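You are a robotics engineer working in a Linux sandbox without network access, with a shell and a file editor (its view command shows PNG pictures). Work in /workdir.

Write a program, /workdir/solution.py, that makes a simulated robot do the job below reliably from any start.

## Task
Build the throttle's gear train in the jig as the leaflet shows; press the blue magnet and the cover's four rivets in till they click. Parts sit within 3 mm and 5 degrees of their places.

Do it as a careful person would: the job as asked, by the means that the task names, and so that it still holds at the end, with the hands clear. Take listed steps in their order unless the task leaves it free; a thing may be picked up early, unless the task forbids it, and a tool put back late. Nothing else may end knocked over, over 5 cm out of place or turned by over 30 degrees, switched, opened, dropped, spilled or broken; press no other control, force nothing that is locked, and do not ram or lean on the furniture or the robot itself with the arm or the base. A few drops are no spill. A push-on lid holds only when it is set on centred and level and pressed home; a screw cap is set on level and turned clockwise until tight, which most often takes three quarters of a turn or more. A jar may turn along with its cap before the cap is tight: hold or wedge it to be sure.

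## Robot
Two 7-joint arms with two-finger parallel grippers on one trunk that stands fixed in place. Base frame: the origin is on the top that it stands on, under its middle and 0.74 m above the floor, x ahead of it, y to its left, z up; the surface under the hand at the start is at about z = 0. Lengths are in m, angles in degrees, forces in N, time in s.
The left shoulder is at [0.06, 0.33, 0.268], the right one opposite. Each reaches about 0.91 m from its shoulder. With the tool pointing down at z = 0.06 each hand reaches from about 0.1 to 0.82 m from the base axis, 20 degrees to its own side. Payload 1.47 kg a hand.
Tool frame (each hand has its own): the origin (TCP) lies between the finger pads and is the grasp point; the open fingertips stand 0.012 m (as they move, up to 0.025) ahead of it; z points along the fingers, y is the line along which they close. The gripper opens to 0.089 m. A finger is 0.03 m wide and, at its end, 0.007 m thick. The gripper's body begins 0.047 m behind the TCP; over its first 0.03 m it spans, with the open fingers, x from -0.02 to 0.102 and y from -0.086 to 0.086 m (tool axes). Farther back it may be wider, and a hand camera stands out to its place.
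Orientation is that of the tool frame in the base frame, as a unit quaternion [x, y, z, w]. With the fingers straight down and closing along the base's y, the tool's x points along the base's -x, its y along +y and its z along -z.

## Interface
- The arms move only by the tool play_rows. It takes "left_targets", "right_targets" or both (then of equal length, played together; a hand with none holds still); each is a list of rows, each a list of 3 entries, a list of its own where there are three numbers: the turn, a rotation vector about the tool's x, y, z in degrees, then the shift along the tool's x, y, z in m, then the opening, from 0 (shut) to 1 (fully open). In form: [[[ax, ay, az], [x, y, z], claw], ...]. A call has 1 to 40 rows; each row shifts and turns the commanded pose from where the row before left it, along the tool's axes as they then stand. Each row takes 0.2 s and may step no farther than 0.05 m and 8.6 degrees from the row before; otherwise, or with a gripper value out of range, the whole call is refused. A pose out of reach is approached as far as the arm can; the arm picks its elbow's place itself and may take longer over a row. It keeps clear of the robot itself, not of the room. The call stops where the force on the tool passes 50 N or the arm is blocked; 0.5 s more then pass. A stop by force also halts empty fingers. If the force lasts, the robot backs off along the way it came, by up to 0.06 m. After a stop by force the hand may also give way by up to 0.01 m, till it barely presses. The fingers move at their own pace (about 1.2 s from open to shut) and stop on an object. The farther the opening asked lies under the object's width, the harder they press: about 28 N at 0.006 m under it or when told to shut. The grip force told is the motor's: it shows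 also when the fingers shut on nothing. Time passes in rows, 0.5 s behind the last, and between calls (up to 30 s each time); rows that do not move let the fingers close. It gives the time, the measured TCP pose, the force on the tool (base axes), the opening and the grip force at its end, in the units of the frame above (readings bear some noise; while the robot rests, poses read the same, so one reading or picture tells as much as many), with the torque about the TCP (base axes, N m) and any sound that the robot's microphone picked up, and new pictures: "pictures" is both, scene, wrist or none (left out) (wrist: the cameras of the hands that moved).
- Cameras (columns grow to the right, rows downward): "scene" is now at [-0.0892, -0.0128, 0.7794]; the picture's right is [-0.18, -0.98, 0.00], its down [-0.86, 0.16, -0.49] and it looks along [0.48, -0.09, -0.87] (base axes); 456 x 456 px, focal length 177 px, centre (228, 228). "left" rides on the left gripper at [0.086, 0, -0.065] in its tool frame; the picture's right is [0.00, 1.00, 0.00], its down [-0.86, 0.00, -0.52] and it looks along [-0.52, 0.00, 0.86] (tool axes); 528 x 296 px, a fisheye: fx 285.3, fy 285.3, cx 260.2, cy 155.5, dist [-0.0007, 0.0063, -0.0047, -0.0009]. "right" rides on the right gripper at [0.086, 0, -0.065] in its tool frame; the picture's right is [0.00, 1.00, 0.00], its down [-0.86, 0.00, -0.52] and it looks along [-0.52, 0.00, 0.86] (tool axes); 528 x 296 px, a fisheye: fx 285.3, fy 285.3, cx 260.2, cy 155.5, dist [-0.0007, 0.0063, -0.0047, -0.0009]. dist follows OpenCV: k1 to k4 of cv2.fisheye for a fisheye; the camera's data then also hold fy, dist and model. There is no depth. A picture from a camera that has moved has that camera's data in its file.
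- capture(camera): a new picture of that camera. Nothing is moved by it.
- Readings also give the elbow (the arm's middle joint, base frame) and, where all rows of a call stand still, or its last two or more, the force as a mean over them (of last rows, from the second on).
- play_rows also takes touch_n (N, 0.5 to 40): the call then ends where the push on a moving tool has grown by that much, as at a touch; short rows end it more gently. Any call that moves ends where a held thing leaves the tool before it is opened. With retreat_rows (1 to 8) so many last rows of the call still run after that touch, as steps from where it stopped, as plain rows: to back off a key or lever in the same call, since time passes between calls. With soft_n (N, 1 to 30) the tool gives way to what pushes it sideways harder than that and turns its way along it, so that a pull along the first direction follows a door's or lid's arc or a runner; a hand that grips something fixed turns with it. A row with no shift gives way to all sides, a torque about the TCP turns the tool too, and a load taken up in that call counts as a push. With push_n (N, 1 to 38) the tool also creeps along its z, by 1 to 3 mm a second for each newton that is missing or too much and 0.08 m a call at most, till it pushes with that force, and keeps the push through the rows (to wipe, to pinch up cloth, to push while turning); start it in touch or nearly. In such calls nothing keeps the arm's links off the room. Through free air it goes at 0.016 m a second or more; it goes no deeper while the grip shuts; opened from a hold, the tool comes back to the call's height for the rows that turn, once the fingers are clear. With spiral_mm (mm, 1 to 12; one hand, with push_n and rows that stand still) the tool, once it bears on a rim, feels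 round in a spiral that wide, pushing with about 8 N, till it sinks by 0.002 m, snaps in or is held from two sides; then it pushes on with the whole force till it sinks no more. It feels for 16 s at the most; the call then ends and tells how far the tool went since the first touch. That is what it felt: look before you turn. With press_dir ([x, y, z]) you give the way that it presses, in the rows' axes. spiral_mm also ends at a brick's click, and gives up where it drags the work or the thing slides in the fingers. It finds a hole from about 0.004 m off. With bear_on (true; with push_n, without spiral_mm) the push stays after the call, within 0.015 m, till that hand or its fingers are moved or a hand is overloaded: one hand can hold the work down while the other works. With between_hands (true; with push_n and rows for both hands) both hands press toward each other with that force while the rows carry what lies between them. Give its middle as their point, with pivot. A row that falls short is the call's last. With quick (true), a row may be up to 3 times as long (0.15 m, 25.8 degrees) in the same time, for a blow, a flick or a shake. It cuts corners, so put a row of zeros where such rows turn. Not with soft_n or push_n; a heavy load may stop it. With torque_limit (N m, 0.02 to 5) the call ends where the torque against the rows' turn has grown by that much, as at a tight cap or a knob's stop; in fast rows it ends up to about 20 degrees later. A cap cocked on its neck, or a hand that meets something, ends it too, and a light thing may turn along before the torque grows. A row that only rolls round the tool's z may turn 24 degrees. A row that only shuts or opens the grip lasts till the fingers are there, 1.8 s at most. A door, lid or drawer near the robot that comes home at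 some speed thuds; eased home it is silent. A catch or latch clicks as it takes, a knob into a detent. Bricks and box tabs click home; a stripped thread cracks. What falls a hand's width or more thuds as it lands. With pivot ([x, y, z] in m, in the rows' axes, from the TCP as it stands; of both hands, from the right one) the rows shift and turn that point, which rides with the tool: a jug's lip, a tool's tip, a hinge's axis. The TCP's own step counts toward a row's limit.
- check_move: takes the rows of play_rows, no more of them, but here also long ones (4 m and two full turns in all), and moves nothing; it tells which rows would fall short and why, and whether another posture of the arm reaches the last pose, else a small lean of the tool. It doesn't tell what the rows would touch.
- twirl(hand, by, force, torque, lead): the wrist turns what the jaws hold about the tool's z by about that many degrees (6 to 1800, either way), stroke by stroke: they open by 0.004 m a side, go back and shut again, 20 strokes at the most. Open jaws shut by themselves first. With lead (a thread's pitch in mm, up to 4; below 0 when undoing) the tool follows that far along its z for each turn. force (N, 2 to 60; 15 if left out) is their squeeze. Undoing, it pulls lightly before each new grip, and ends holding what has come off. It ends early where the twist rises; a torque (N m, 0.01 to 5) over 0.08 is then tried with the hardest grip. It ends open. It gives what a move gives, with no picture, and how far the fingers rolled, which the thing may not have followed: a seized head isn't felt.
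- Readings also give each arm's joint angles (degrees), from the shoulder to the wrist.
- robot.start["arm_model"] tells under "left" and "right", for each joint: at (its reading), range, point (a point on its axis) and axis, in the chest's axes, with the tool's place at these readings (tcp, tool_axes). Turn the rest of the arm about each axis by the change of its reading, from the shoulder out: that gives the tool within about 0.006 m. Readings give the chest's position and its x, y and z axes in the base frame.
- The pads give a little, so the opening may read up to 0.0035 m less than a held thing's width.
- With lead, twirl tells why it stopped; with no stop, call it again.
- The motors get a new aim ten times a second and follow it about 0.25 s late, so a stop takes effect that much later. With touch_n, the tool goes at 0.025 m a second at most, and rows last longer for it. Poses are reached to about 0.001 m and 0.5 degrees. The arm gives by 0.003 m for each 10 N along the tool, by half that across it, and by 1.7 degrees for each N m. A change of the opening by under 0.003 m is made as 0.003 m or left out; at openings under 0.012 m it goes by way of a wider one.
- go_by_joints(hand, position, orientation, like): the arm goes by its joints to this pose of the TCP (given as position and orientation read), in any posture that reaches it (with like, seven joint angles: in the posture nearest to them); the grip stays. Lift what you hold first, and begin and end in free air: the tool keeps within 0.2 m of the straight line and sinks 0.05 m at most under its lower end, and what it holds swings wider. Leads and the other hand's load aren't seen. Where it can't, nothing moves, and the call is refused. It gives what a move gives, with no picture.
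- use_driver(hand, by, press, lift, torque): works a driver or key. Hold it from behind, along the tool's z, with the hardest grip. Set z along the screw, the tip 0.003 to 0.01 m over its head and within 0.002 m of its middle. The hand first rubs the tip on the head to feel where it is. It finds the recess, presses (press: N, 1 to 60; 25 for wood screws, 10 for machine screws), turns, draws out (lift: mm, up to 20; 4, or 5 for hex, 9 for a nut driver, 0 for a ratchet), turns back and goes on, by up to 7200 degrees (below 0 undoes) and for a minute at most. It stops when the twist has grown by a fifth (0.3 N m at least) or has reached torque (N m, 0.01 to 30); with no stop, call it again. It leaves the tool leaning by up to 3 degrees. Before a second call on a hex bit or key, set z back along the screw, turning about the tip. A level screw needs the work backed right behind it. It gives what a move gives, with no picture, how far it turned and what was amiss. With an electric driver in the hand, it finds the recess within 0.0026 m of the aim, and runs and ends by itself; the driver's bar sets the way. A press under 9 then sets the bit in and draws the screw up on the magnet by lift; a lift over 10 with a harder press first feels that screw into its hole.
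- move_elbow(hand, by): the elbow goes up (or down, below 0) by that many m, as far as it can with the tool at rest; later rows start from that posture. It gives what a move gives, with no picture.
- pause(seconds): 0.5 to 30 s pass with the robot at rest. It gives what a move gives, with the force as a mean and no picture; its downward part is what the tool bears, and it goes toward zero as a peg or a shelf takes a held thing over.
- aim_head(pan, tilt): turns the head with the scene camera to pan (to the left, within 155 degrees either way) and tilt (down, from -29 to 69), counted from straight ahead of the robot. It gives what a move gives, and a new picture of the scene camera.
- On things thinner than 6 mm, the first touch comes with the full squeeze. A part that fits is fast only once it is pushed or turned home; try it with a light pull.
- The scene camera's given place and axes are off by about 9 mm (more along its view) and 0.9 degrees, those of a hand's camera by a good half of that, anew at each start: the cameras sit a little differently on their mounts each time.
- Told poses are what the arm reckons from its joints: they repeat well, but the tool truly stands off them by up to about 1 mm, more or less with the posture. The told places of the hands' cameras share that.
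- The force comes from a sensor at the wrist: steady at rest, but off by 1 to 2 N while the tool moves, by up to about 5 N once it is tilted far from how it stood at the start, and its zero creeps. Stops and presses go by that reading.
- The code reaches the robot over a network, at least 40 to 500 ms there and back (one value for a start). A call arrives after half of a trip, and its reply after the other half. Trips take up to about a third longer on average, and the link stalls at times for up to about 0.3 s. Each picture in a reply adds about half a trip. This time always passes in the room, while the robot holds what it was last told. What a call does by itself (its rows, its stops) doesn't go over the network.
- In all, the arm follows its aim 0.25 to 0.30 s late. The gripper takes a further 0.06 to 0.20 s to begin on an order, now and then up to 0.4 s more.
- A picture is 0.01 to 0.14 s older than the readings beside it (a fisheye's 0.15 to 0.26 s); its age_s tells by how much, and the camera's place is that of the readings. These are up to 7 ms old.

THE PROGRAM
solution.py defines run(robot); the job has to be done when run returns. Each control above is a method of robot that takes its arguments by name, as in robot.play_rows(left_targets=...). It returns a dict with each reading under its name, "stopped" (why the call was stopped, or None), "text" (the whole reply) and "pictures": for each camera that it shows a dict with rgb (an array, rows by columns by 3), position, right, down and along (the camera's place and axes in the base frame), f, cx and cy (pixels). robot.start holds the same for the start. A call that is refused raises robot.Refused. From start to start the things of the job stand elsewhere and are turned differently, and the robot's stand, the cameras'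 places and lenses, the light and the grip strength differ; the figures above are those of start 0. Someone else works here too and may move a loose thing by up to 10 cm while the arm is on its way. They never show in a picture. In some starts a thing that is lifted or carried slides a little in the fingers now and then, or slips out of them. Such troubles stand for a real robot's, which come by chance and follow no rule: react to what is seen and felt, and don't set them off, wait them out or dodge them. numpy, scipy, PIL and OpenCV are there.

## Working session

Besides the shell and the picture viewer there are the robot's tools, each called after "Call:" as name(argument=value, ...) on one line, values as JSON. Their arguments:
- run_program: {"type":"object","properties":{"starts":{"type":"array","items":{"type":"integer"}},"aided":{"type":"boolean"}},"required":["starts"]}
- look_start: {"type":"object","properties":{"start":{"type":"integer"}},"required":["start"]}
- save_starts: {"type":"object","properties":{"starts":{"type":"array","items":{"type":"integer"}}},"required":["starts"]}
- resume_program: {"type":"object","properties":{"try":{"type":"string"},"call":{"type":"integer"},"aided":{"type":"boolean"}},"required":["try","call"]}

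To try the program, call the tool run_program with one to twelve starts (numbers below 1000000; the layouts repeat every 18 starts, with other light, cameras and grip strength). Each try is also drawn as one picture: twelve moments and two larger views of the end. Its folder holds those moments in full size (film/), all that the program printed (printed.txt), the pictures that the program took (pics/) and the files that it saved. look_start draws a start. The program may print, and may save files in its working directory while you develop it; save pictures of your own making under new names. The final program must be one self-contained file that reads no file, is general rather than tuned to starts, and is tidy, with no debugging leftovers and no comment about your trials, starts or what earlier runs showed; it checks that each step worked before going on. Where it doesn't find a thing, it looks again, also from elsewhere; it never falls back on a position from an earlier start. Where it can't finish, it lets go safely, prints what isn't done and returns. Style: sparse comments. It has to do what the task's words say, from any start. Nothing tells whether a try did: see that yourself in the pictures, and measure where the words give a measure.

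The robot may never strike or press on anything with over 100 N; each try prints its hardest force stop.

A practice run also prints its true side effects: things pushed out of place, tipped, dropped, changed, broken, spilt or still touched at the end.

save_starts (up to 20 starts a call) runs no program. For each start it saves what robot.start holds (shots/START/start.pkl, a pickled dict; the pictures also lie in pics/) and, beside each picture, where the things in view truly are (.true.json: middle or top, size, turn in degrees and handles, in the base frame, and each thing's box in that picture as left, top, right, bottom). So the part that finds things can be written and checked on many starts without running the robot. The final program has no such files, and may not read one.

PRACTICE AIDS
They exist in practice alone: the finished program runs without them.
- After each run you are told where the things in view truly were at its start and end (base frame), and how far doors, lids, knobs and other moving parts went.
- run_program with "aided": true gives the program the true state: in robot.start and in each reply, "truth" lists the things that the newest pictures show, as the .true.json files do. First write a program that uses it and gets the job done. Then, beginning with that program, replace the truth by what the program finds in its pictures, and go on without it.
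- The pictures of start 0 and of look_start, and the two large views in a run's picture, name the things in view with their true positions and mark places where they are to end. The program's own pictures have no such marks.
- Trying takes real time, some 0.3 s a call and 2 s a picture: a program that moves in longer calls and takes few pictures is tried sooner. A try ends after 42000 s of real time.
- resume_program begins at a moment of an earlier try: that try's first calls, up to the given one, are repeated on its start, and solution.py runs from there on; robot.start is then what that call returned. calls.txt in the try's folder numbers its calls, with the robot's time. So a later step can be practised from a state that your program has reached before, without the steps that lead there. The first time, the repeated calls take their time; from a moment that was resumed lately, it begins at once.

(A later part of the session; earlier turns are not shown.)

```bash
cd /workdir && cat src/c_jig.py src/d_parts.py
```

```text
# ---------------------------------------------------------------- finding the jig

def patch(prisms, z, step, without=(), grow=0.0):
    """Points at height z (mm) over the prisms' footprint."""
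    def under(solids):
        level = [(Pose(frame.p * [1, 1, 0], frame.R), size) for frame, size in solids]
        return distance(level, points, reach=0.1)

    points = plane_grid(Pose(), 0.16, 0.16, step * MM).reshape(-1, 3)
    keep = under(prisms) < grow * MM
    if without:
        keep &= under(without) > 0
    return points[keep] + UP * z * MM


def match(terms, around, half, step, yaws, rises=(0.0,)):
    """Slides and turns a pattern over the bench; a term is ([(view, image)], level points, weight)."""
    reach = int(max(np.linalg.norm(points[:, :2], axis=1).max() for _, points, _ in terms) / step) + 2
    n = np.ceil(np.broadcast_to(half, 2) / step).astype(int)
    best = (-np.inf, None)
    for rise in rises:
        levels = [plane_grid(around.moved(UP * (points[0, 2] + rise)), *(n + reach) * step, step)
                  for _, points, _ in terms]
        maps = [sum(view.sample(image, level) for view, image in term[0]) for term, level in zip(terms, levels)]
        for yaw in yaws:
            score = 0
            for image, (_, points, weight) in zip(maps, terms):
                cells = np.rint((points @ turn(UP, yaw).T)[:, :2] / step).astype(int) + reach
                kernel = np.zeros((2 * reach + 1,) * 2, np.float32)
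                np.add.at(kernel, tuple(cells.T), weight / len(points))
                score = score + cv2.matchTemplate(image, kernel, cv2.TM_CCORR)
            at = np.array(np.unravel_index(score.argmax(), score.shape))
            if score.max() > best[0]:
                best = (float(score.max()), around @ flat(*(at - n) * step, yaw, rise))
    return best


def bench_maps(view, around):
    """How much each pixel looks like the blue mat, and how much lighter than the mat it is."""
    points = plane_grid(around, 0.25, 0.4, 0.01)
    seen = view.inside(view.project(points))
    r, _, b = view.rgb.astype(np.float32).transpose(2, 0, 1)
    blueness = (b - r) / (b + r + 10)
    blue, light = (view.sample(image, points)[seen] for image in (blueness, view.light))
    mat = blue >= np.percentile(blue, 50)
    return (np.clip(blueness / np.median(blue[mat]) * 2.5 - 0.7, 0, 1).astype(np.float32),
            np.clip((view.light - np.median(light[mat])) / 0.4, -1, 1).astype(np.float32))


def find_jig(view, around, half, step, yaws):
    """The jig's rough pose: a light housing with a dark pocket over a dark plate on the mat."""
    blue, light = bench_maps(view, around)
    eye = around.inv() @ view.eye
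    pocket = [prism(0, MOTOR_Y, 0, 1, r=13)]
    housing = patch(egg(0, 1, 34, 25), FLOOR + 3, step / MM, [prism(0, MOTOR_Y, 0, 1, r=17)])
    plate = patch([prism(0, 28, 0, 1, 62, 82)], 11.5, step / MM)
    mat = patch([prism(0, 28, 0, 1, 82, 102)], 0, step / MM, [prism(0, 28, 0, 1, 68, 88)])
    plate, mat = (points[~hidden(JIG + PLATE, eye, points)] for points in (plate, mat))
    terms = [(blue, mat, 1), (blue, housing, -0.5), (blue, plate, -0.5), (light, housing, 0.6),
             (light, plate, -0.3), (light, patch(pocket, FLOOR, step / MM), -0.3)]
    return match([([(view, image)], points, weight) for image, points, weight in terms], around, half, step, yaws)


def find_holes(view, jig):
    """The jig's pose that lays the pattern of its small holes over the picture."""
    terms = []
    for z in (POST_TOP, BOSS_TOP):
        centres = [mm(x, y, z) for x, y, top, _ in JIG_HOLES if top == z]
        for radii, weight in (((0.7, 2), -1), ((4.2, 5.2), 1)):
            points = np.vstack([ring(c, r * MM, 12)[0] for c in centres for r in radii])
            terms.append(([(view, view.light)], points, weight * len(centres) / 5))
    return match(terms, jig, 0.022, 0.7 * MM, np.arange(-3, 3.1, 1), np.arange(-15, 16, 5) * MM)


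def hole_edges(view, jig, holes, reach, in_sight=None):
    """Rim points of the dark holes in the jig's frame, with their places and normals in the picture."""
    rings = [ring(mm(x, y, z), r * MM, 24 if r < 8 else 48) for x, y, z, r in holes]
    points, outward = (np.vstack(v) for v in zip(*rings))
    uv, normal = view.normals(jig @ points, np.cross(UP, outward) @ jig.R.T, outward @ jig.R.T)
    uv, strength = view.edges(view.grey, uv, normal, reach)
    keep = strength > 0.06 * ndi.map_coordinates(view.grey, (uv + 2 * normal).T[::-1], order=1) + 2
    if in_sight:
        keep &= in_sight(jig @ (points + UP * MM))
    return points[keep], uv[keep], normal[keep]


def calibrate(views, guesses, mount, jig):
    """Fits the camera's mount and the jig's pose to pictures of the jig's holes."""
    def unpack(x):
        return jig @ flat(x[0], x[1], np.degrees(x[2])), [x[3:9] + e for e in x[9:].reshape(-1, 6)]

    def residuals(x):
        pose, errors = unpack(x)
        out = [((view.project(pose @ points, e) - uv) * normal).sum(1) * 0.6
               for view, e, (points, uv, normal) in zip(views, errors, seen)]
        return np.concatenate(out + [x[3:6] / 0.02, x[6:9] / 0.03, x[9:] / 0.0005])

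    x = np.r_[np.zeros(3), mount, np.zeros(6 * len(views))]
    for reach in (2.5, 1.5):
        seen = [hole_edges(view, guess, JIG_HOLES, reach) for view, guess in zip(views, guesses)]
        fit = least_squares(residuals, x, loss='soft_l1', f_scale=0.3, x_scale=1e-3, max_nfev=40)
        x = fit.x
        pose, errors = unpack(x)
        mount[:] = x[3:9]
        guesses = [view.pose() @ view.pose(e).inv() @ pose for view, e in zip(views, errors)]
    return pose, guesses, float(np.median(np.abs(fit.fun))) / 0.6


def locate_station(cell):
    """Finds the jig with the head camera, which tells where the arms may go."""
    picture = cell.readings['pictures'].get('scene')
    for pan, tilt in ((0, 62), (-20, 58), (20, 58), (0, 50), (0, 68), (None, None)):
        if picture is not None:
            view = View(picture, np.zeros(6))
            _, rough = find_jig(view, flat(0.35, 0), (0.27, 0.45), 0.005, range(-80, 81, 6))
            score, jig = find_jig(view, rough, 0.03, 0.003, range(-12, 13, 2))
            if score > 1.45:
                cell.set_jig(jig)
                cell.unseen = placed(jig, UNSEEN)
                return
        if pan is None:
            raise Trouble('the jig was not found')
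        for arm in cell.arms.values():
            aside = arm.chain.shoulder + [0.27, 0, 0.1]
            arm.line(Pose(aside, arm.pose.R))
        picture = cell.arms['left'].call('aim_head', pan=pan, tilt=tilt)['pictures']['scene']


def feel_level(cell, arm):
    """Touches one of the jig's posts; gives how much higher the fingertips stand than the arm tells."""
    tools = [Pose(cell.jig @ mm(x, y, POST_TOP + 4) + UP * tip_reach(0), tool_axes(yaw))
             for x, y in POSTS for yaw in range(0, 360, 30)]
    found = stations(cell, None, tools, np.zeros(len(tools)), 0.0, [0.0], 0.04, [arm])
    if not found:
        return 0.0
    tool = found[0].tool
    arm.grip(0)
    cell.travel(arm, found[0].posture)
    arm.settle(tool.moved(UP * 0.01))
    touched = arm.line(tool.moved(-UP * 0.011), 0.0015, touch_n=4)['stopped']
    rise = (tool.p - arm.pose.p)[2] - 3.4 * MM
    arm.line(tool.moved(UP * HOVER), 0.01)
    arm.grip(FULL_OPEN)
    note('level', arm.hand, round(rise / MM, 1), bool(touched))
    return rise if touched and abs(rise) < 5 * MM else 0.0


def calibrate_hand(cell, arm):
    """Looks at the jig from above, with the wrist turned four ways, and from both sides."""
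    arm.mount[:] = 0
    earlier = [view.eye for view in cell.views if view.mount is arm.mount]
    view = cell.look_at(cell.jig @ mm(0, 31, 90), 0.26, (0, 20) if earlier else (0,), [arm], earlier[-3:])
    _, jig = find_jig(view, cell.jig, 0.05, 0.002, range(-10, 11, 2))
    score, guess = find_holes(view, jig)
    if score < 0.35:
        raise Trouble("the jig's holes were not found")
    views, guesses = [view], [guess]
    jig, guesses, _ = calibrate(views, guesses, arm.mount, jig)
    plans = cell.ranked(arm, [Pose(jig @ mm(0, 31, 170), tool_axes(yaw)) for yaw in range(0, 360, 45)], np.zeros(8))
    if not plans:
        raise Trouble('the jig is out of reach')
    stops = [np.r_[plans[0][2][:6], last] for last in np.array([135, 45, -45, -135]) * np.copysign(1, arm.joints[6])]
    aside = [arm.chain.pose(stops[2]) @ Pose(mm(0, y, -20)) for y in (-120, 120)]
    q, strain = arm.chain.solve(aside, stops[2:3] * 2, 16)
    for q in stops + list(q[np.isfinite(strain)]):
        try:
            cell.travel(arm, q)
        except Trouble:
            continue
        view = cell.look(arm)
        score, guess = find_holes(view, jig)
        if score > 0.35:
            views.append(view)
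            guesses.append(guess)
    jig, guesses, miss = calibrate(views, guesses, arm.mount, jig)
    if len(views) < 4 or miss > 0.6:
        raise Trouble('the hand camera could not be calibrated')
    cell.set_jig(jig)
    shift = UP * feel_level(cell, arm)
    arm.correct(shift)
    for view in views:
        view.told, view.tool = view.told.moved(shift), view.tool.moved(shift)
    cell.jig = arm.jig = calibrate(views, [guess.moved(shift) for guess in guesses], arm.mount, jig)[0]
# ---------------------------------------------------------------- the loose parts

# Round parts from the foot up, as they stand when fitted: (z0, z1, radius, colour) in mm.
PROFILES = {
    'motor': [(0, 2, 14.5, 'grey'), (2, 7, 14.5, 'black'), (7, 50, 14.5, 'grey'), (50, 64, 5.5, 'brass')],
    'axle': [(0, 46, 3, 'grey')],
    'spring': [(0, 12, 15.3, 'brass')],
    'gear': [(0, 7.5, 28, 'orange'), (7.5, 16, 9.7, 'orange')],
    'magnet': [(0, 13, 9.8, 'blue')],
    'idler': [(0, 12, 6.9, 'ivory'), (12, 18, 20, 'ivory'), (18, 27, 7.2, 'ivory')],
    'rivet': [(0, 16, 2.9, 'red'), (16, 26, 7, 'red')],
}
BORES = {'spring': (12.9, 12.9), 'gear': (4, 4), 'magnet': (4, 6.5), 'idler': (2.2, 2.2)}
# How far the teeth show beyond each section's body.
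TEETH = {'idler': (1.5, 1.7, -0.3)}
# Tilts at which a round part can lie on the bench, the usual one first.
RESTS = {'motor': (0, 90, 180), 'axle': (90, 0), 'spring': (0, 90), 'gear': (0, 180, 155), 'magnet': (0, 180, 90),
         'idler': (0, 42, 180, 147), 'rivet': (90, 76, 110, 180)}
PLAIN = ('white', 'ivory', 'grey', 'black')
EAR_TOP, COVER_TOP, PLUG_TOP, PLUG_Y = 25.5, 47, 69, 26
COVER = (egg(0, COVER_TOP, 36, 27) + [prism(0, PLUG_Y, COVER_TOP, PLUG_TOP, 9.5, 17)]
         + [prism(0, y, 22, EAR_TOP, abs(x), 0, 8.2) for x, y in POSTS[:2]])
HOLDER = [prism(40, 312.6, 0, 20, 25, 50), prism(40, 312.6, 0, 3, 25, 67),
          prism(40, 254, 3, 6, r=4), prism(40, 371, 3, 6, r=4)]
RACK = [prism(-80, -202, 0, 20, 20, 78), prism(-80, -202, 0, 3, 20, 94),
        prism(-80, -115, 3, 6, r=4), prism(-80, -289, 3, 6, r=4)]
AXLE_STAND, HOLDER_TOP = mm(41, 347.5, 6), 20
# Where each part goes, and the height of its foot as it first meets the jig, as it is let go and when it is home.
SEATS = {'motor': ([(0, MOTOR_Y)], FLOOR, 44, 42), 'axle': ([(0, AXLE_Y)], BOSS_TOP, 72, 72),
         'spring': ([(0, 0)], SHAFT_TOP, 78, 78), 'gear': ([(0, 0)], SHAFT_TOP, 90, 90),
         'magnet': ([(0, 0)], SHAFT_TOP, 107, 106), 'idler': ([(0, AXLE_Y)], 118, 86, 86),
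         'cover': ([(0, 0)], 119, 78, 78), 'rivet': (POSTS, 103.5, 97.5, 89)}
SNAPS = ('magnet', 'rivet')
# Where something stands out of a fitted part's middle: the opening that clears it and the height of the face to feel.
FACES = {'spring': (25.5, 12), 'gear': (26, 6.3), 'idler': (21, 18), 'cover': (46, 46.4)}
LEAFLET_SLOPE = Pose(mm(-94, 0, 0), turn([0, 1, 0], 29.3))
LEAFLET = placed(LEAFLET_SLOPE, [prism(38, y, 0, 303, 40, 43) for y in range(-172, 173, 86)])
BENCH = (-400, 400, -600, 670)


def circle(x, y, z, r, n=20):
    return ring(mm(x, y, z), r * MM / np.cos(np.pi / n) ** 0.6, n)[0]


def oblong(x, y, z, hx, hy):
    return mm(*[(x + i * hx, y + j * hy, z) for i in (-1, 1) for j in (-1, 1)])


class Part:
    """A part of round profile; its frame lies in the middle of its foot."""

    pose = grasp = last_seen = seat = hand = width = down = None
    fitted = racked = clicked = sought = False
    failures = decoys = ()
    relaid = 0

    def __init__(self, name):
        self.name, self.profile = name, PROFILES[name]
        self.height = self.profile[-1][1]
        self.middle = mm(0, 0, self.height / 2)
        self.colours = list(dict.fromkeys(section[3] for section in reversed(self.profile)))
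        self.shape = [prism(0, 0, z0, z1, r=r) for z0, z1, r, _ in self.profile]
        self.rims = [(circle(0, 0, z0, r + teeth), circle(0, 0, z1, r + teeth))
                     for (z0, z1, r, _), teeth in zip(self.profile, TEETH.get(name, (0,) * 4))]

    @property
    def missing(self):
        return self.pose is None and self.grasp is None

    def lose(self, near):
        self.pose = self.grasp = None
        self.fitted = self.racked = self.sought = False
        self.last_seen = near

    def prisms(self):
        return placed(self.pose, self.shape)

    def outline(self):
        return np.vstack([rim for pair in self.rims for rim in pair])

    def lowest(self, pose):
        sine = np.hypot(*pose.axis[:2])
        return pose.p[2] + MM * min(z * pose.axis[2] - r * sine for z0, z1, r, _ in self.profile for z in (z0, z1))

    def rests(self):
        poses = [Pose(R=turn(UP, yaw) @ turn([0, 1, 0], tilt)) for tilt in RESTS[self.name]
                 for yaw in (range(0, 360, 24) if tilt % 180 else [0])]
        return [pose.moved(-UP * self.lowest(pose)) for pose in poses]

    def usual(self, pose):
        return abs(angle(pose.axis, UP) - RESTS[self.name][0]) < 3

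    def faces(self, eye, up):
        """Convex patches (points, colour, amount) as seen from the eye, the hindmost first."""
        level, out = eye[2] / MM, []
        outward, sight = unit(self.rims[0][0] * [1, 1, 0]), unit(eye - self.middle)
        lit = (outward @ sight > 0) & ((2 * (outward @ sight)[:, None] * outward - sight) @ up > -0.25)
        for (z0, z1, _, colour), rims in sorted(zip(self.profile, self.rims),
                                                key=lambda s: -abs(level - (s[0][0] + s[0][1]) / 2)):
            out.append((np.vstack(rims), colour, {'grey': 0.35, 'ivory': 0.75}.get(colour, 1)))
            if colour in PLAIN and lit.sum() > 1:
                out.append((np.vstack([rim[lit] for rim in rims]), colour, 1))
            if not z0 < level < z1:
                out.append((rims[int(level > z0)], colour, 1))
        if self.name in BORES and not 0 < level < self.height:
            ends = [circle(0, 0, z, r) for z, r in zip((0, self.height), BORES[self.name])]
            out.append((np.vstack(ends), 'through', 0) if self.name == 'spring' else (ends[int(level > 0)], None, 0))
        return out


class Cover(Part):
    """Its frame lies over the shaft, level with its lower edge."""

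    def __init__(self):
        self.name, self.profile, self.colours = 'cover', None, ['black', 'white']
        self.height, self.middle, self.shape = PLUG_TOP, mm(0, PLUG_Y, 30), COVER
        self.rims = [np.vstack([circle(0, y, z, r, 32) for z in (0, COVER_TOP) for y, r in ((0, 36), (MOTOR_Y, 27))]),
                     np.vstack([oblong(0, PLUG_Y, z, 9.5, 17) for z in (COVER_TOP, PLUG_TOP)])]
        self.ears = [np.vstack([circle(f * x, y, z, 8.2, 14) for f in (0.6, 1) for z in (22, EAR_TOP)])
                     for x, y in POSTS]

    def outline(self):
        return np.vstack([self.rims[0][::2], self.rims[1]] + [ear[28::2] for ear in self.ears])

    def lowest(self, pose):
        return (pose @ self.outline())[:, 2].min()

    def rests(self):
        return [flat(0, 0, yaw) for yaw in range(0, 360, 15)]

    def usual(self, pose):
        return True

    def faces(self, eye, up):
        holes = [np.vstack([circle(x, y, z, 3.6, 12) for z in (22, EAR_TOP)]) for x, y in POSTS]
        return ([(ear, 'black', 1) for ear in self.ears] + [(hole, 'through', 0) for hole in holes]
                + [(self.rims[0], 'black', 1), (oblong(0, -13.9, COVER_TOP, 9.5, 14.4), 'white', 0.85),
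                   (self.rims[1], 'black', 1)])
```

```bash
cd /workdir && cat src/e_vision.py src/f_survey.py
```

```text
# ---------------------------------------------------------------- seeing the parts

def ramp(x, middle, span):
    return np.clip(0.5 + (x - middle) / span, 0, 1).astype(np.float32)


def shades(view):
    """For each colour of the job, how much each pixel shows it; the mat sets the white balance."""
    if view.shades is None:
        r, g, b = view.rgb.astype(np.float32).transpose(2, 0, 1)
        mat = (b > 1.3 * r) & (g > 1.1 * r) & (b > g) & (b < 1.7 * g) & (g > 25)
        gain = [48, 76, 96] / np.median(view.rgb[mat], 0) if mat.mean() > 0.03 else 1
        colour = cv2.GaussianBlur((view.rgb * gain).astype(np.float32), (0, 0), 0.6)
        r, g, b = colour.transpose(2, 0, 1)
        warmth = (r - b) / (r + b + 20)
        core = cv2.GaussianBlur(colour * np.maximum(r - b, 0.1)[..., None] ** 2, (0, 0), 1.3)
        hue = (core[..., 1] - core[..., 2]) / np.maximum(core[..., 0] - core[..., 2], 1e-6)
        neutral = ramp(warmth, -0.15, 0.16) * (1 - ramp(warmth, 0.15, 0.15))
        unblurred = ramp(b / ndi.maximum_filter(b + 1, 7), 0.42, 0.3)
        view.shades = {
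            'red': ramp(warmth, 0.25, 0.4) * (hue < 0.13),
            'orange': ramp(warmth, 0.3, 0.4) * ramp(r, 60, 40) * (hue >= 0.13) * (hue < 0.54),
            'brass': ramp((r + g - 2 * b) / (r + g + 2 * b + 60), 0.11, 0.12) * ramp(b, 115, -30) * (hue >= 0.54),
            'blue': ramp((b - 1.2 * g - 0.3 * r) / (b + 25), 0.1, 0.22) * unblurred,
            'white': ramp(np.minimum(r, b), 105, 70) * neutral,
            'ivory': ramp(warmth, -0.1, 0.14) * ramp(warmth, 0.17, -0.1) * ramp(g, 40, 24),
            'grey': neutral * ramp(g, 40, 24),
            'black': ramp(75 - b - 1.5 * np.abs(b - r), 5, 36),
            'bright': ramp(g, 88, 24),
            'mat': 1 - ramp(warmth, -0.13, 0.14),
        }
    return view.shades


def showing(cell, view, colour):
    """The same for one colour, where before the jig's dark plate only a bright grey counts."""
    if colour not in ('grey', 'ivory'):
        return shades(view)[colour]
    return shades(view)[colour] * np.maximum(shades(view)['bright'], ~silhouette(view, cell.fixtures['plate'], 2 * MM))


def fill(image, uv, value, scale=1):
    corners = np.rint(((np.clip(uv, -3000, 3000) + 0.5) * scale - 0.5) * 16).astype(np.int32)
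    cv2.fillConvexPoly(image, cv2.convexHull(corners), value, cv2.LINE_8, 4)


def silhouette(view, prisms, grow=0.0):
    """The pixels that the prisms cover."""
    mask = np.zeros(view.grey.shape, np.uint8)
    around = np.round(ring((0, 0, 0), 1, 16)[1], 9)
    for frame, size in prisms:
        rim = np.sign(around) * size[:3] + around * (size[3] + grow)
        points = frame @ np.vstack([rim + UP * f * (size[2] + grow) for f in np.linspace(-1, 1, 5)])
        ahead = unit(points - view.eye) @ view.told.axis > 0.05
        if ahead.sum() > 2:
            fill(mask, view.project(points[ahead]), 1)
    return mask > 0


def finger_mask(view):
    near = silhouette(view, placed(view.tool, finger_prisms(view.width)), 3 * MM)
    dark = cv2.dilate((shades(view)['black'] > 0.5).astype(np.uint8), np.ones((3, 3))) > 0
    return near & dark


class Sighting:
    """The piece of a picture around a part, to be compared with drawings of that part."""

    def __init__(self, cell, view, part, pose, margin=8 * MM):
        self.view, self.part = view, part
        outline = pose @ part.outline()
        uv = view.project(outline)
        self.pixel = norm(outline.mean(0) - view.eye) / view.focal[0]
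        self.low = np.clip(uv.min(0) - margin / self.pixel - 3, 0, view.size - 4).astype(int)
        high = np.clip(uv.max(0) + margin / self.pixel + 4, self.low + 4, view.size).astype(int)
        box = np.s_[self.low[1]:high[1], self.low[0]:high[0]]
        self.seen = np.dstack([showing(cell, view, colour)[box] for colour in part.colours])
        probes, middle = 0.85 * outline + 0.15 * outline.mean(0), unit(outline.mean(0) - view.eye)

        def nearby(solids):
            return [(frame, size) for frame, size in solids
                    if norm(np.cross(frame.p - view.eye, middle)) < norm(size[:3]) + size[3] + 0.12]

        front = [solid for solid in nearby(cell.solids([part])) if hidden([solid], view.eye, probes[::3]).any()]
        covered = silhouette(view, front, MM)[box]
        if covered.any():
            near = outline[~hidden(placed(pose, part.shape), view.eye, outline)]
            pixels = np.argwhere(covered)[:, ::-1] + self.low
            depth = np.linalg.norm(near - view.eye, axis=1)[cKDTree(view.project(near)).query(pixels)[1]]
            grown = [(frame, size + mm(0, 0, 1, 1)) for frame, size in front]
            covered[covered] = hidden(grown, view.eye, view.eye + view.rays(pixels) * (depth[:, None] - 3 * MM))
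        weight = 1.0 - (covered | finger_mask(view)[box])
        coloured = [other for other in cell.parts if not set(other.colours) & set(PLAIN)]
        plain = [solid for solid in nearby(cell.solids([part] + coloured)) if solid not in cell.fixtures['plate']]
        behind = silhouette(view, plain, 1.5 * MM)[box]
        behind |= view.rays(np.mgrid[box][::-1].transpose(1, 2, 0))[..., 2] > -0.3
        doubt = [behind * (colour in PLAIN) | silhouette(view, cell.fixtures['plate'] * (colour == 'black'), MM)[box]
                 for colour in part.colours]
        self.weight = (weight[..., None] * (1 - 0.8 * np.dstack(doubt))).astype(np.float32)
        self.scale = 4 if weight.size < 6000 else 3 if weight.size < 20000 else 2
        drawn = self.draw(pose).max(2)
        self.share = float(view.inside(uv).mean() * (self.weight[..., 0] * drawn).sum() / (drawn.sum() + 1e-6))

    def draw(self, pose):
        h, w, n = self.seen.shape
        image = np.zeros((h * self.scale, w * self.scale, n), np.uint8)
        faces = self.part.faces(pose.inv() @ self.view.eye, pose.R[2])
        uv = self.view.project(pose @ np.vstack([face[0] for face in faces])) - self.low
        for (_, colour, amount), corners in zip(faces, np.split(uv, np.cumsum([len(face[0]) for face in faces]))):
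            if colour == 'through':
                ends = [cv2.convexHull(end.astype(np.float32)) for end in np.split(corners, 2)]
                area, corners = cv2.intersectConvexConvex(*ends)
                if area <= 0:
                    continue
            fill(image, corners.reshape(-1, 2), [255 * amount * (c == colour) for c in self.part.colours], self.scale)
        return cv2.resize(image, (w, h), interpolation=cv2.INTER_AREA).reshape(h, w, n) / np.float32(255)

    def residual(self, pose, blur):
        stride = max(1, int(blur * 1.3))
        return cv2.GaussianBlur((self.draw(pose) - self.seen) * self.weight, (0, 0), blur)[::stride, ::stride].ravel()

    def likeness(self, pose):
        """Overlap and total of drawing and picture near the part."""
        drawn = cv2.GaussianBlur(self.draw(pose), (0, 0), 0.8).reshape(self.seen.shape)
        border = int(3 * MM / self.pixel) + 1
        near = cv2.dilate((drawn.max(2) > 0.1).astype(np.uint8), np.ones((3, 3)), iterations=border)
        w = self.weight ** 2 * near[..., None]
        return np.array([2 * (w * drawn * self.seen).sum(), (w * (drawn ** 2 + self.seen ** 2)).sum() + 4])

    def slide(self, pose, reach):
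        """The pose shifted along the bench to where it matches best, and that match."""
        drawn, w = self.draw(pose), self.weight ** 2
        k = int(reach / self.pixel) + 1

        def correlate(a, b):
            return cv2.matchTemplate(cv2.copyMakeBorder(a, k, k, k, k, cv2.BORDER_CONSTANT), b, cv2.TM_CCORR)

        score = 2 * correlate(w * self.seen, drawn) - correlate(w, drawn ** 2)
        row, column = np.unravel_index(score.argmax(), score.shape)
        middle = pose @ self.part.middle
        shift = self.view.on_level(self.view.project(middle) + [column - k, row - k], middle[2]) - middle
        return float(score.max()), pose.moved(shift)


def likeness(sightings, pose):
    overlap, total = sum(s.likeness(pose) for s in sightings)
    return overlap / total


def fit(sightings, vary, spreads, blurs=(2.0, 0.9)):
    """The best pose of the family vary(x), where x is in mm or degrees and expected within spreads."""
    x, prior = np.zeros(len(spreads)), 1 / np.array(spreads, float)
    for blur in blurs:
        def residual(x):
            pose = vary(x)
            return np.concatenate([s.residual(pose, blur) for s in sightings] + [x * prior])

        r = residual(x)
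        for _ in range(7):
            J = np.stack([(residual(x + d) - residual(x - d)) / 0.8 for d in 0.4 * np.eye(len(x))], 1)
            step = np.linalg.solve(J.T @ J, -J.T @ r)
            trials = [(residual(x + f * step), x + f * step) for f in (2.2, 1, 0.4)]
            better, moved = min(trials, key=lambda trial: trial[0] @ trial[0])
            if better @ better >= r @ r:
                break
            r, x, change = better, moved, np.abs(moved - x).max()
            if change < 0.05 * blur:
                break
    return vary(x)


def nudged(part, pose, x, y, yaw=0.0, tilt=0.0, lift=0.0):
    """The pose shifted, turned and tipped about the part's middle, at the same height over the bench."""
    across = np.cross(UP, pose.axis) if abs(pose.axis[2]) < 0.999 else pose.R[:, 1]
    new = pose.turned(turn(UP, yaw) @ turn(across, tilt), pose @ part.middle)
    return new.moved(mm(x, y, lift) + UP * (part.lowest(pose) - part.lowest(new)))


def shifted(part, pose, x):
    return pose.turned(Rot.from_rotvec(x[3:], degrees=True).as_matrix(), pose @ part.middle).moved(x[:3] * MM)


def on_bench(cell, point):
    x, y, _ = (cell.jig.inv() @ point) / MM
    return BENCH[0] < x < BENCH[1] and BENCH[2] < y < BENCH[3] and point[0] > -0.03


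def possible(cell, part, pose):
    """A part rests on something, and reaches into nothing but its own place in the jig."""
    points, middle = pose @ part.outline(), pose @ part.middle
    if any(norm((cell.jig.inv() @ middle)[:2] - mm(*spot)) < 0.012 for spot in SEATS[part.name][0]):
        return True
    resting = min(points[:, 2].min(), distance(cell.solids([part]), points).min()) < 5 * MM
    return resting and on_bench(cell, middle) and distance(cell.supports(), points).min() > -4 * MM


def fit_rests(cell, part, sightings, guesses, reach):
    """The most promising of the guesses, each fitted along its level, the likeliest first."""
    first, starts = max(sightings, key=lambda s: s.share / s.pixel), []
    for _, pose in sorted((first.slide(pose, reach) for pose in guesses), key=lambda pair: -pair[0]):
        alike = [p for p in starts if abs(p.axis[2] - pose.axis[2]) < 0.01 and abs(p.p[2] - pose.p[2]) < MM]
        if len(alike) < 2 and all(p.angle_to(pose) > 60 for p in alike):
            starts.append(pose)
    rests = [fit(sightings, lambda x: nudged(part, pose, *x), [30, 30, 60], (2.0,)) for pose in starts]
    return sorted(rests, key=lambda pose: (1 - likeness(sightings, pose)) * (0.75 if part.usual(pose) else 1)
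                  + (not possible(cell, part, pose)))


def fit_freely(part, sightings, pose):
    """Fits height and tilt as well; a part that is nearly upright is taken to be so."""
    free = fit(sightings, lambda x: shifted(part, pose, x), [30] * 6)
    if not part.profile or angle(free.axis, UP) > 8:
        return free
    upright = free.turned(swing(free.axis, UP), free @ part.middle)
    upright = fit(sightings, lambda x: upright.moved(x * MM), [30] * 3, (0.9,))
    return upright if (1 - likeness(sightings, upright)) * 0.75 < 1 - likeness(sightings, free) else free


def locate(cell, part, views, spot, reach=0.012, perch=0.0):
    """Fits the part to the pictures near a spot, where it may be perched at a height; gives likeness and pose."""
    levels = cell.levels(spot)
    perched = perch and min(abs(perch - level) for level in levels) > 4 * MM
    guesses = [pose.moved((spot - pose @ part.middle) * [1, 1, 0] + UP * floor)
               for floor in ([perch] if perched else []) + levels[::-1] for pose in part.rests()]
    sightings = [Sighting(cell, view, part, guesses[0], reach + 0.5 * norm(part.middle)) for view in views]
    if max(s.share for s in sightings) < 0.1:
        return 0.0, guesses[0]
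    eyes = [view.eye - spot for view, s in zip(views, sightings) if s.share > 0.3]
    rests = fit_rests(cell, part, sightings, guesses, reach)
    sightings = [Sighting(cell, view, part, rests[0]) for view in views]
    best = fit(sightings, lambda x: nudged(part, rests[0], *x), [30, 30, 60], (0.9,))
    score, floor = likeness(sightings, best), part.lowest(best)
    if score > 0.4 and any(angle(a, b) > 18 for a in eyes for b in eyes):
        firm = min(abs(floor - level) for level in levels) < MM and possible(cell, part, best)
        plain = firm and part.usual(best)
        bar = (1 - score) * (0.65 if plain else 0.8 if firm else 1)
        others = [pose for k, pose in enumerate(rests) if k < 4 or part.usual(pose)]
        for pose in rests[:1] if plain and score > 0.96 or not part.profile else others:
            free = fit_freely(part, sightings, pose)
            odd = not firm or abs(part.lowest(free) - floor) > 2.5 * MM or angle(free.axis, best.axis) > 7
            miss = (1 - likeness(sightings, free)) * (0.75 if part.usual(free) and not plain else 1)
            if odd and part.lowest(free) > -2 * MM and miss < bar and possible(cell, part, free):
                best, bar = free, miss
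    shown = part.colours != ['grey'] or max(Sighting(cell, view, part, best).share for view in views) > 0.4
    return likeness(sightings, best) * (1 if shown and possible(cell, part, best) else 0.5), best

# ---------------------------------------------------------------- finding the parts

SURVEY = [(-130, 290), (90, 330), (100, 60), (-140, -20), (70, -270), (-130, -280)]
WIDER = [(-20, 450), (-20, -450), (-250, 130), (-250, -130), (150, -100), (-20, 170), (-20, -130),
         (220, 400), (220, -400), (-250, 450), (-250, -450)]
# The colour that gives a part away, the height of that patch and its area, in mm.
SIGNS = {'motor': ('brass', 58, 110), 'axle': ('grey', 3, 200), 'spring': ('brass', 6, 350),
         'gear': ('orange', 8, 2400), 'magnet': ('blue', 7, 250), 'idler': ('white', 16, 1200),
         'cover': ('black', 35, 7500), 'rivet': ('red', 7, 240)}


def find_leaflet(cell):
    """The leaflet's stand, by its lower edge and its corners against the mat."""
    jig = cell.fixtures['jig'] + cell.fixtures['plate']
    maps = [(view, (1 - 2 * shades(view)['mat']) * ~finger_mask(view) * ~silhouette(view, jig)) for view in cell.views]
    terms = []
    for length in (0.012, 0.06, 0.13):
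        for ys, weight in ((range(-200, 201, 10), 1), ([-205, -195, 195, 205], 0.5), ([-230, -220, 220, 230], -0.5)):
            terms.append((maps, LEAFLET_SLOPE @ np.array([[0, y * MM, length] for y in ys]), weight))
    terms.append((maps, mm(*[(x, y, 0) for x in (-100, -108) for y in range(-200, 201, 10)]), -1.5))
    return match(terms, cell.jig @ flat(0.28, 0), (0.12, 0.25), 0.005, range(-24, 25, 2))


def patches(cell, view, part):
    """Where the part's colour shows and no known thing accounts for it."""
    colour, height, area = SIGNS[part.name]
    mask = showing(cell, view, colour) > (0.3 if colour == 'brass' else 0.5)
    kin = [p for other in cell.parts if other.pose is not None and other is not part
           and (colour in other.colours or colour in PLAIN) for p in other.prisms()]
    if colour in PLAIN:
        kin += MAST + cell.bases() + cell.fixtures['jig'] + cell.fixtures['racks'] + cell.fixtures['leaflet']
        kin += cell.fixtures['plate'] * (colour == 'black')
    mask &= ~silhouette(view, kin, 3 * MM) & ~finger_mask(view)
    joined = cv2.dilate(mask.astype(np.uint8), np.ones((3, 3)), iterations=2 * (colour == 'brass'))
    n, labels, _, centres = cv2.connectedComponentsWithStats(joined)
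    sizes, out = np.bincount(labels[mask], minlength=n), []
    supports = cell.supports()
    for size, uv in zip(sizes[1:], centres[1:]):
        if size <= 5:
            continue
        ray = view.on_level(uv, np.arange(130, -1, -2)[:, None] * MM)
        floors = [0.0] + list(ray[distance(supports, ray) < 0, 2][:1])
        for floor in floors:
            point = view.on_level(uv, floor + height * MM)
            ratio = size * (norm(point - view.eye) / view.focal[0] / MM) ** 2 / area
            if 0.15 < ratio < 3 and angle(view.eye - point, UP) < 58 and on_bench(cell, point):
                if not hidden(cell.fixtures['leaflet'], view.eye, point[None])[0]:
                    out.append((point, min(ratio, 1 / ratio)))
    return out


def best_views(cell, views, spot, part, count=3):
    """The nearest pictures that show the spot well."""
    around, ranked = ring(spot, 0.01, 6)[0], []
    for view in views:
        if view.inside(view.project(spot), 12):
            seen = cell.sight(view, around, view.width, [part]).mean()
            if seen > 0.3:
                ranked.append((norm(view.eye - spot) * (2 - seen) * (1 + angle(view.eye - spot, UP) / 90), view))
    return [view for _, view in sorted(ranked, key=lambda pair: pair[0])[:count]]


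def search(cell, part, views):
    """The part's best match in pictures already taken, as (likeness, pose)."""
    groups = []
    for view in views:
        for point, weight in patches(cell, view, part):
            group = next((g for g in groups if norm(g[0] - point) < 0.015 + 0.3 * norm(part.middle)), None)
            if group is None:
                groups.append([point, weight])
            else:
                group[:] = (group[0] * group[1] + point * weight) / (group[1] + weight), group[1] + weight
    found = []
    for spot, _ in sorted(groups, key=lambda g: -g[1])[:5]:
        good = best_views(cell, views, spot, part)
        if good:
            score, pose = locate(cell, part, good, spot, 0.012 + 0.6 * norm(part.middle))
            found.append((score - 0.25 * sum(norm(pose @ part.middle - p) < 0.02 for p in part.decoys), pose))
            if found[-1][0] > 0.85:
                break
    return max(found, key=lambda pair: pair[0], default=(0, None))


def search_all(cell):
    for part in cell.parts:
        if part.missing:
            score, pose = search(cell, part, cell.views)
            if score > 0.55:
                part.pose = pose


def review(cell, view):
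    """Follows a loose part that has been shoved, and forgets the place of one that is gone."""
    for part in cell.parts:
        if part.pose is None or part.fitted or part.racked:
            continue
        middle, reach = part.pose @ part.middle, np.abs(part.outline()[:, 0]).max()
        if norm(middle - view.eye) < 0.45 and angle(view.eye - middle, UP) < 55:
            sighting = Sighting(cell, view, part, part.pose, reach + 3 * MM)
            if sighting.share > 0.6 and view.inside(view.project(middle), 20):
                pose = sighting.slide(part.pose, reach)[1]
                score = likeness([sighting], pose)
                if score < 0.35:
                    print(f'the {part.name} is no longer where it was')
                    part.lose(middle)
                elif score > 0.7 and norm(pose.p - part.pose.p) > 8 * MM:
                    note('shoved', part.name, round(score, 2), np.round((pose.p - part.pose.p) / MM), versus(cell, part, pose))
                    part.pose = pose


def seek(cell, spots, wanted):
    """Looks at one spot after the other till the wanted parts are found."""
    for spot in spots:
        if not any(part.missing for part in wanted):
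            break
        try:
            review(cell, cell.look_at(spot, 0.38, (0, 15, 30), avoid=[view.eye for view in cell.views]))
        except Trouble:
            continue
        search_all(cell)
    for part in wanted:
        part.sought = True


def find_lost(cell, needed):
    """Looks once for each part that has gone missing, and again for the one that is needed now."""
    needed.sought = False
    for part in cell.parts:
        if part.missing and not part.sought:
            near = [part.last_seen * [1, 1, 0] + mm(x, y, 0) for x, y in ((0, 0), (0, 0), (-90, 0), (90, 0))
                    if part.last_seen is not None]
            cell.views = []
            seek(cell, near + [cell.jig @ mm(x, y, 0) for x, y in SURVEY + WIDER], [part])
    if needed.missing:
        needed.decoys = ()
        raise Trouble(f'the {needed.name} is nowhere to be seen')


def survey(cell):
    cell.fixtures['racks'] = placed(cell.jig, HOLDER + RACK)
    round_parts = ['gear', 'idler', 'magnet', 'spring', 'motor', 'axle'] + 4 * ['rivet']
    cell.parts = [Cover()] + [Part(name) for name in round_parts]
    axle = cell.part('axle')
    axle.pose, axle.racked = cell.jig @ Pose(AXLE_STAND), True
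    for spots in (SURVEY, WIDER):
        for x, y in spots:
            try:
                cell.look_at(cell.jig @ mm(x, y, 0), 0.41, (0, 15))
            except Trouble as trouble:
                print('survey:', trouble)
        score, leaflet = find_leaflet(cell)
        if score > 4:
            break
    else:
        raise Trouble('the leaflet was not found')
    cell.fixtures['leaflet'] = placed(leaflet, LEAFLET)
    search_all(cell)
    seek(cell, [cell.jig @ mm(x, y, 0) for x, y in WIDER + SURVEY], cell.parts)
    cell.unseen = []
```

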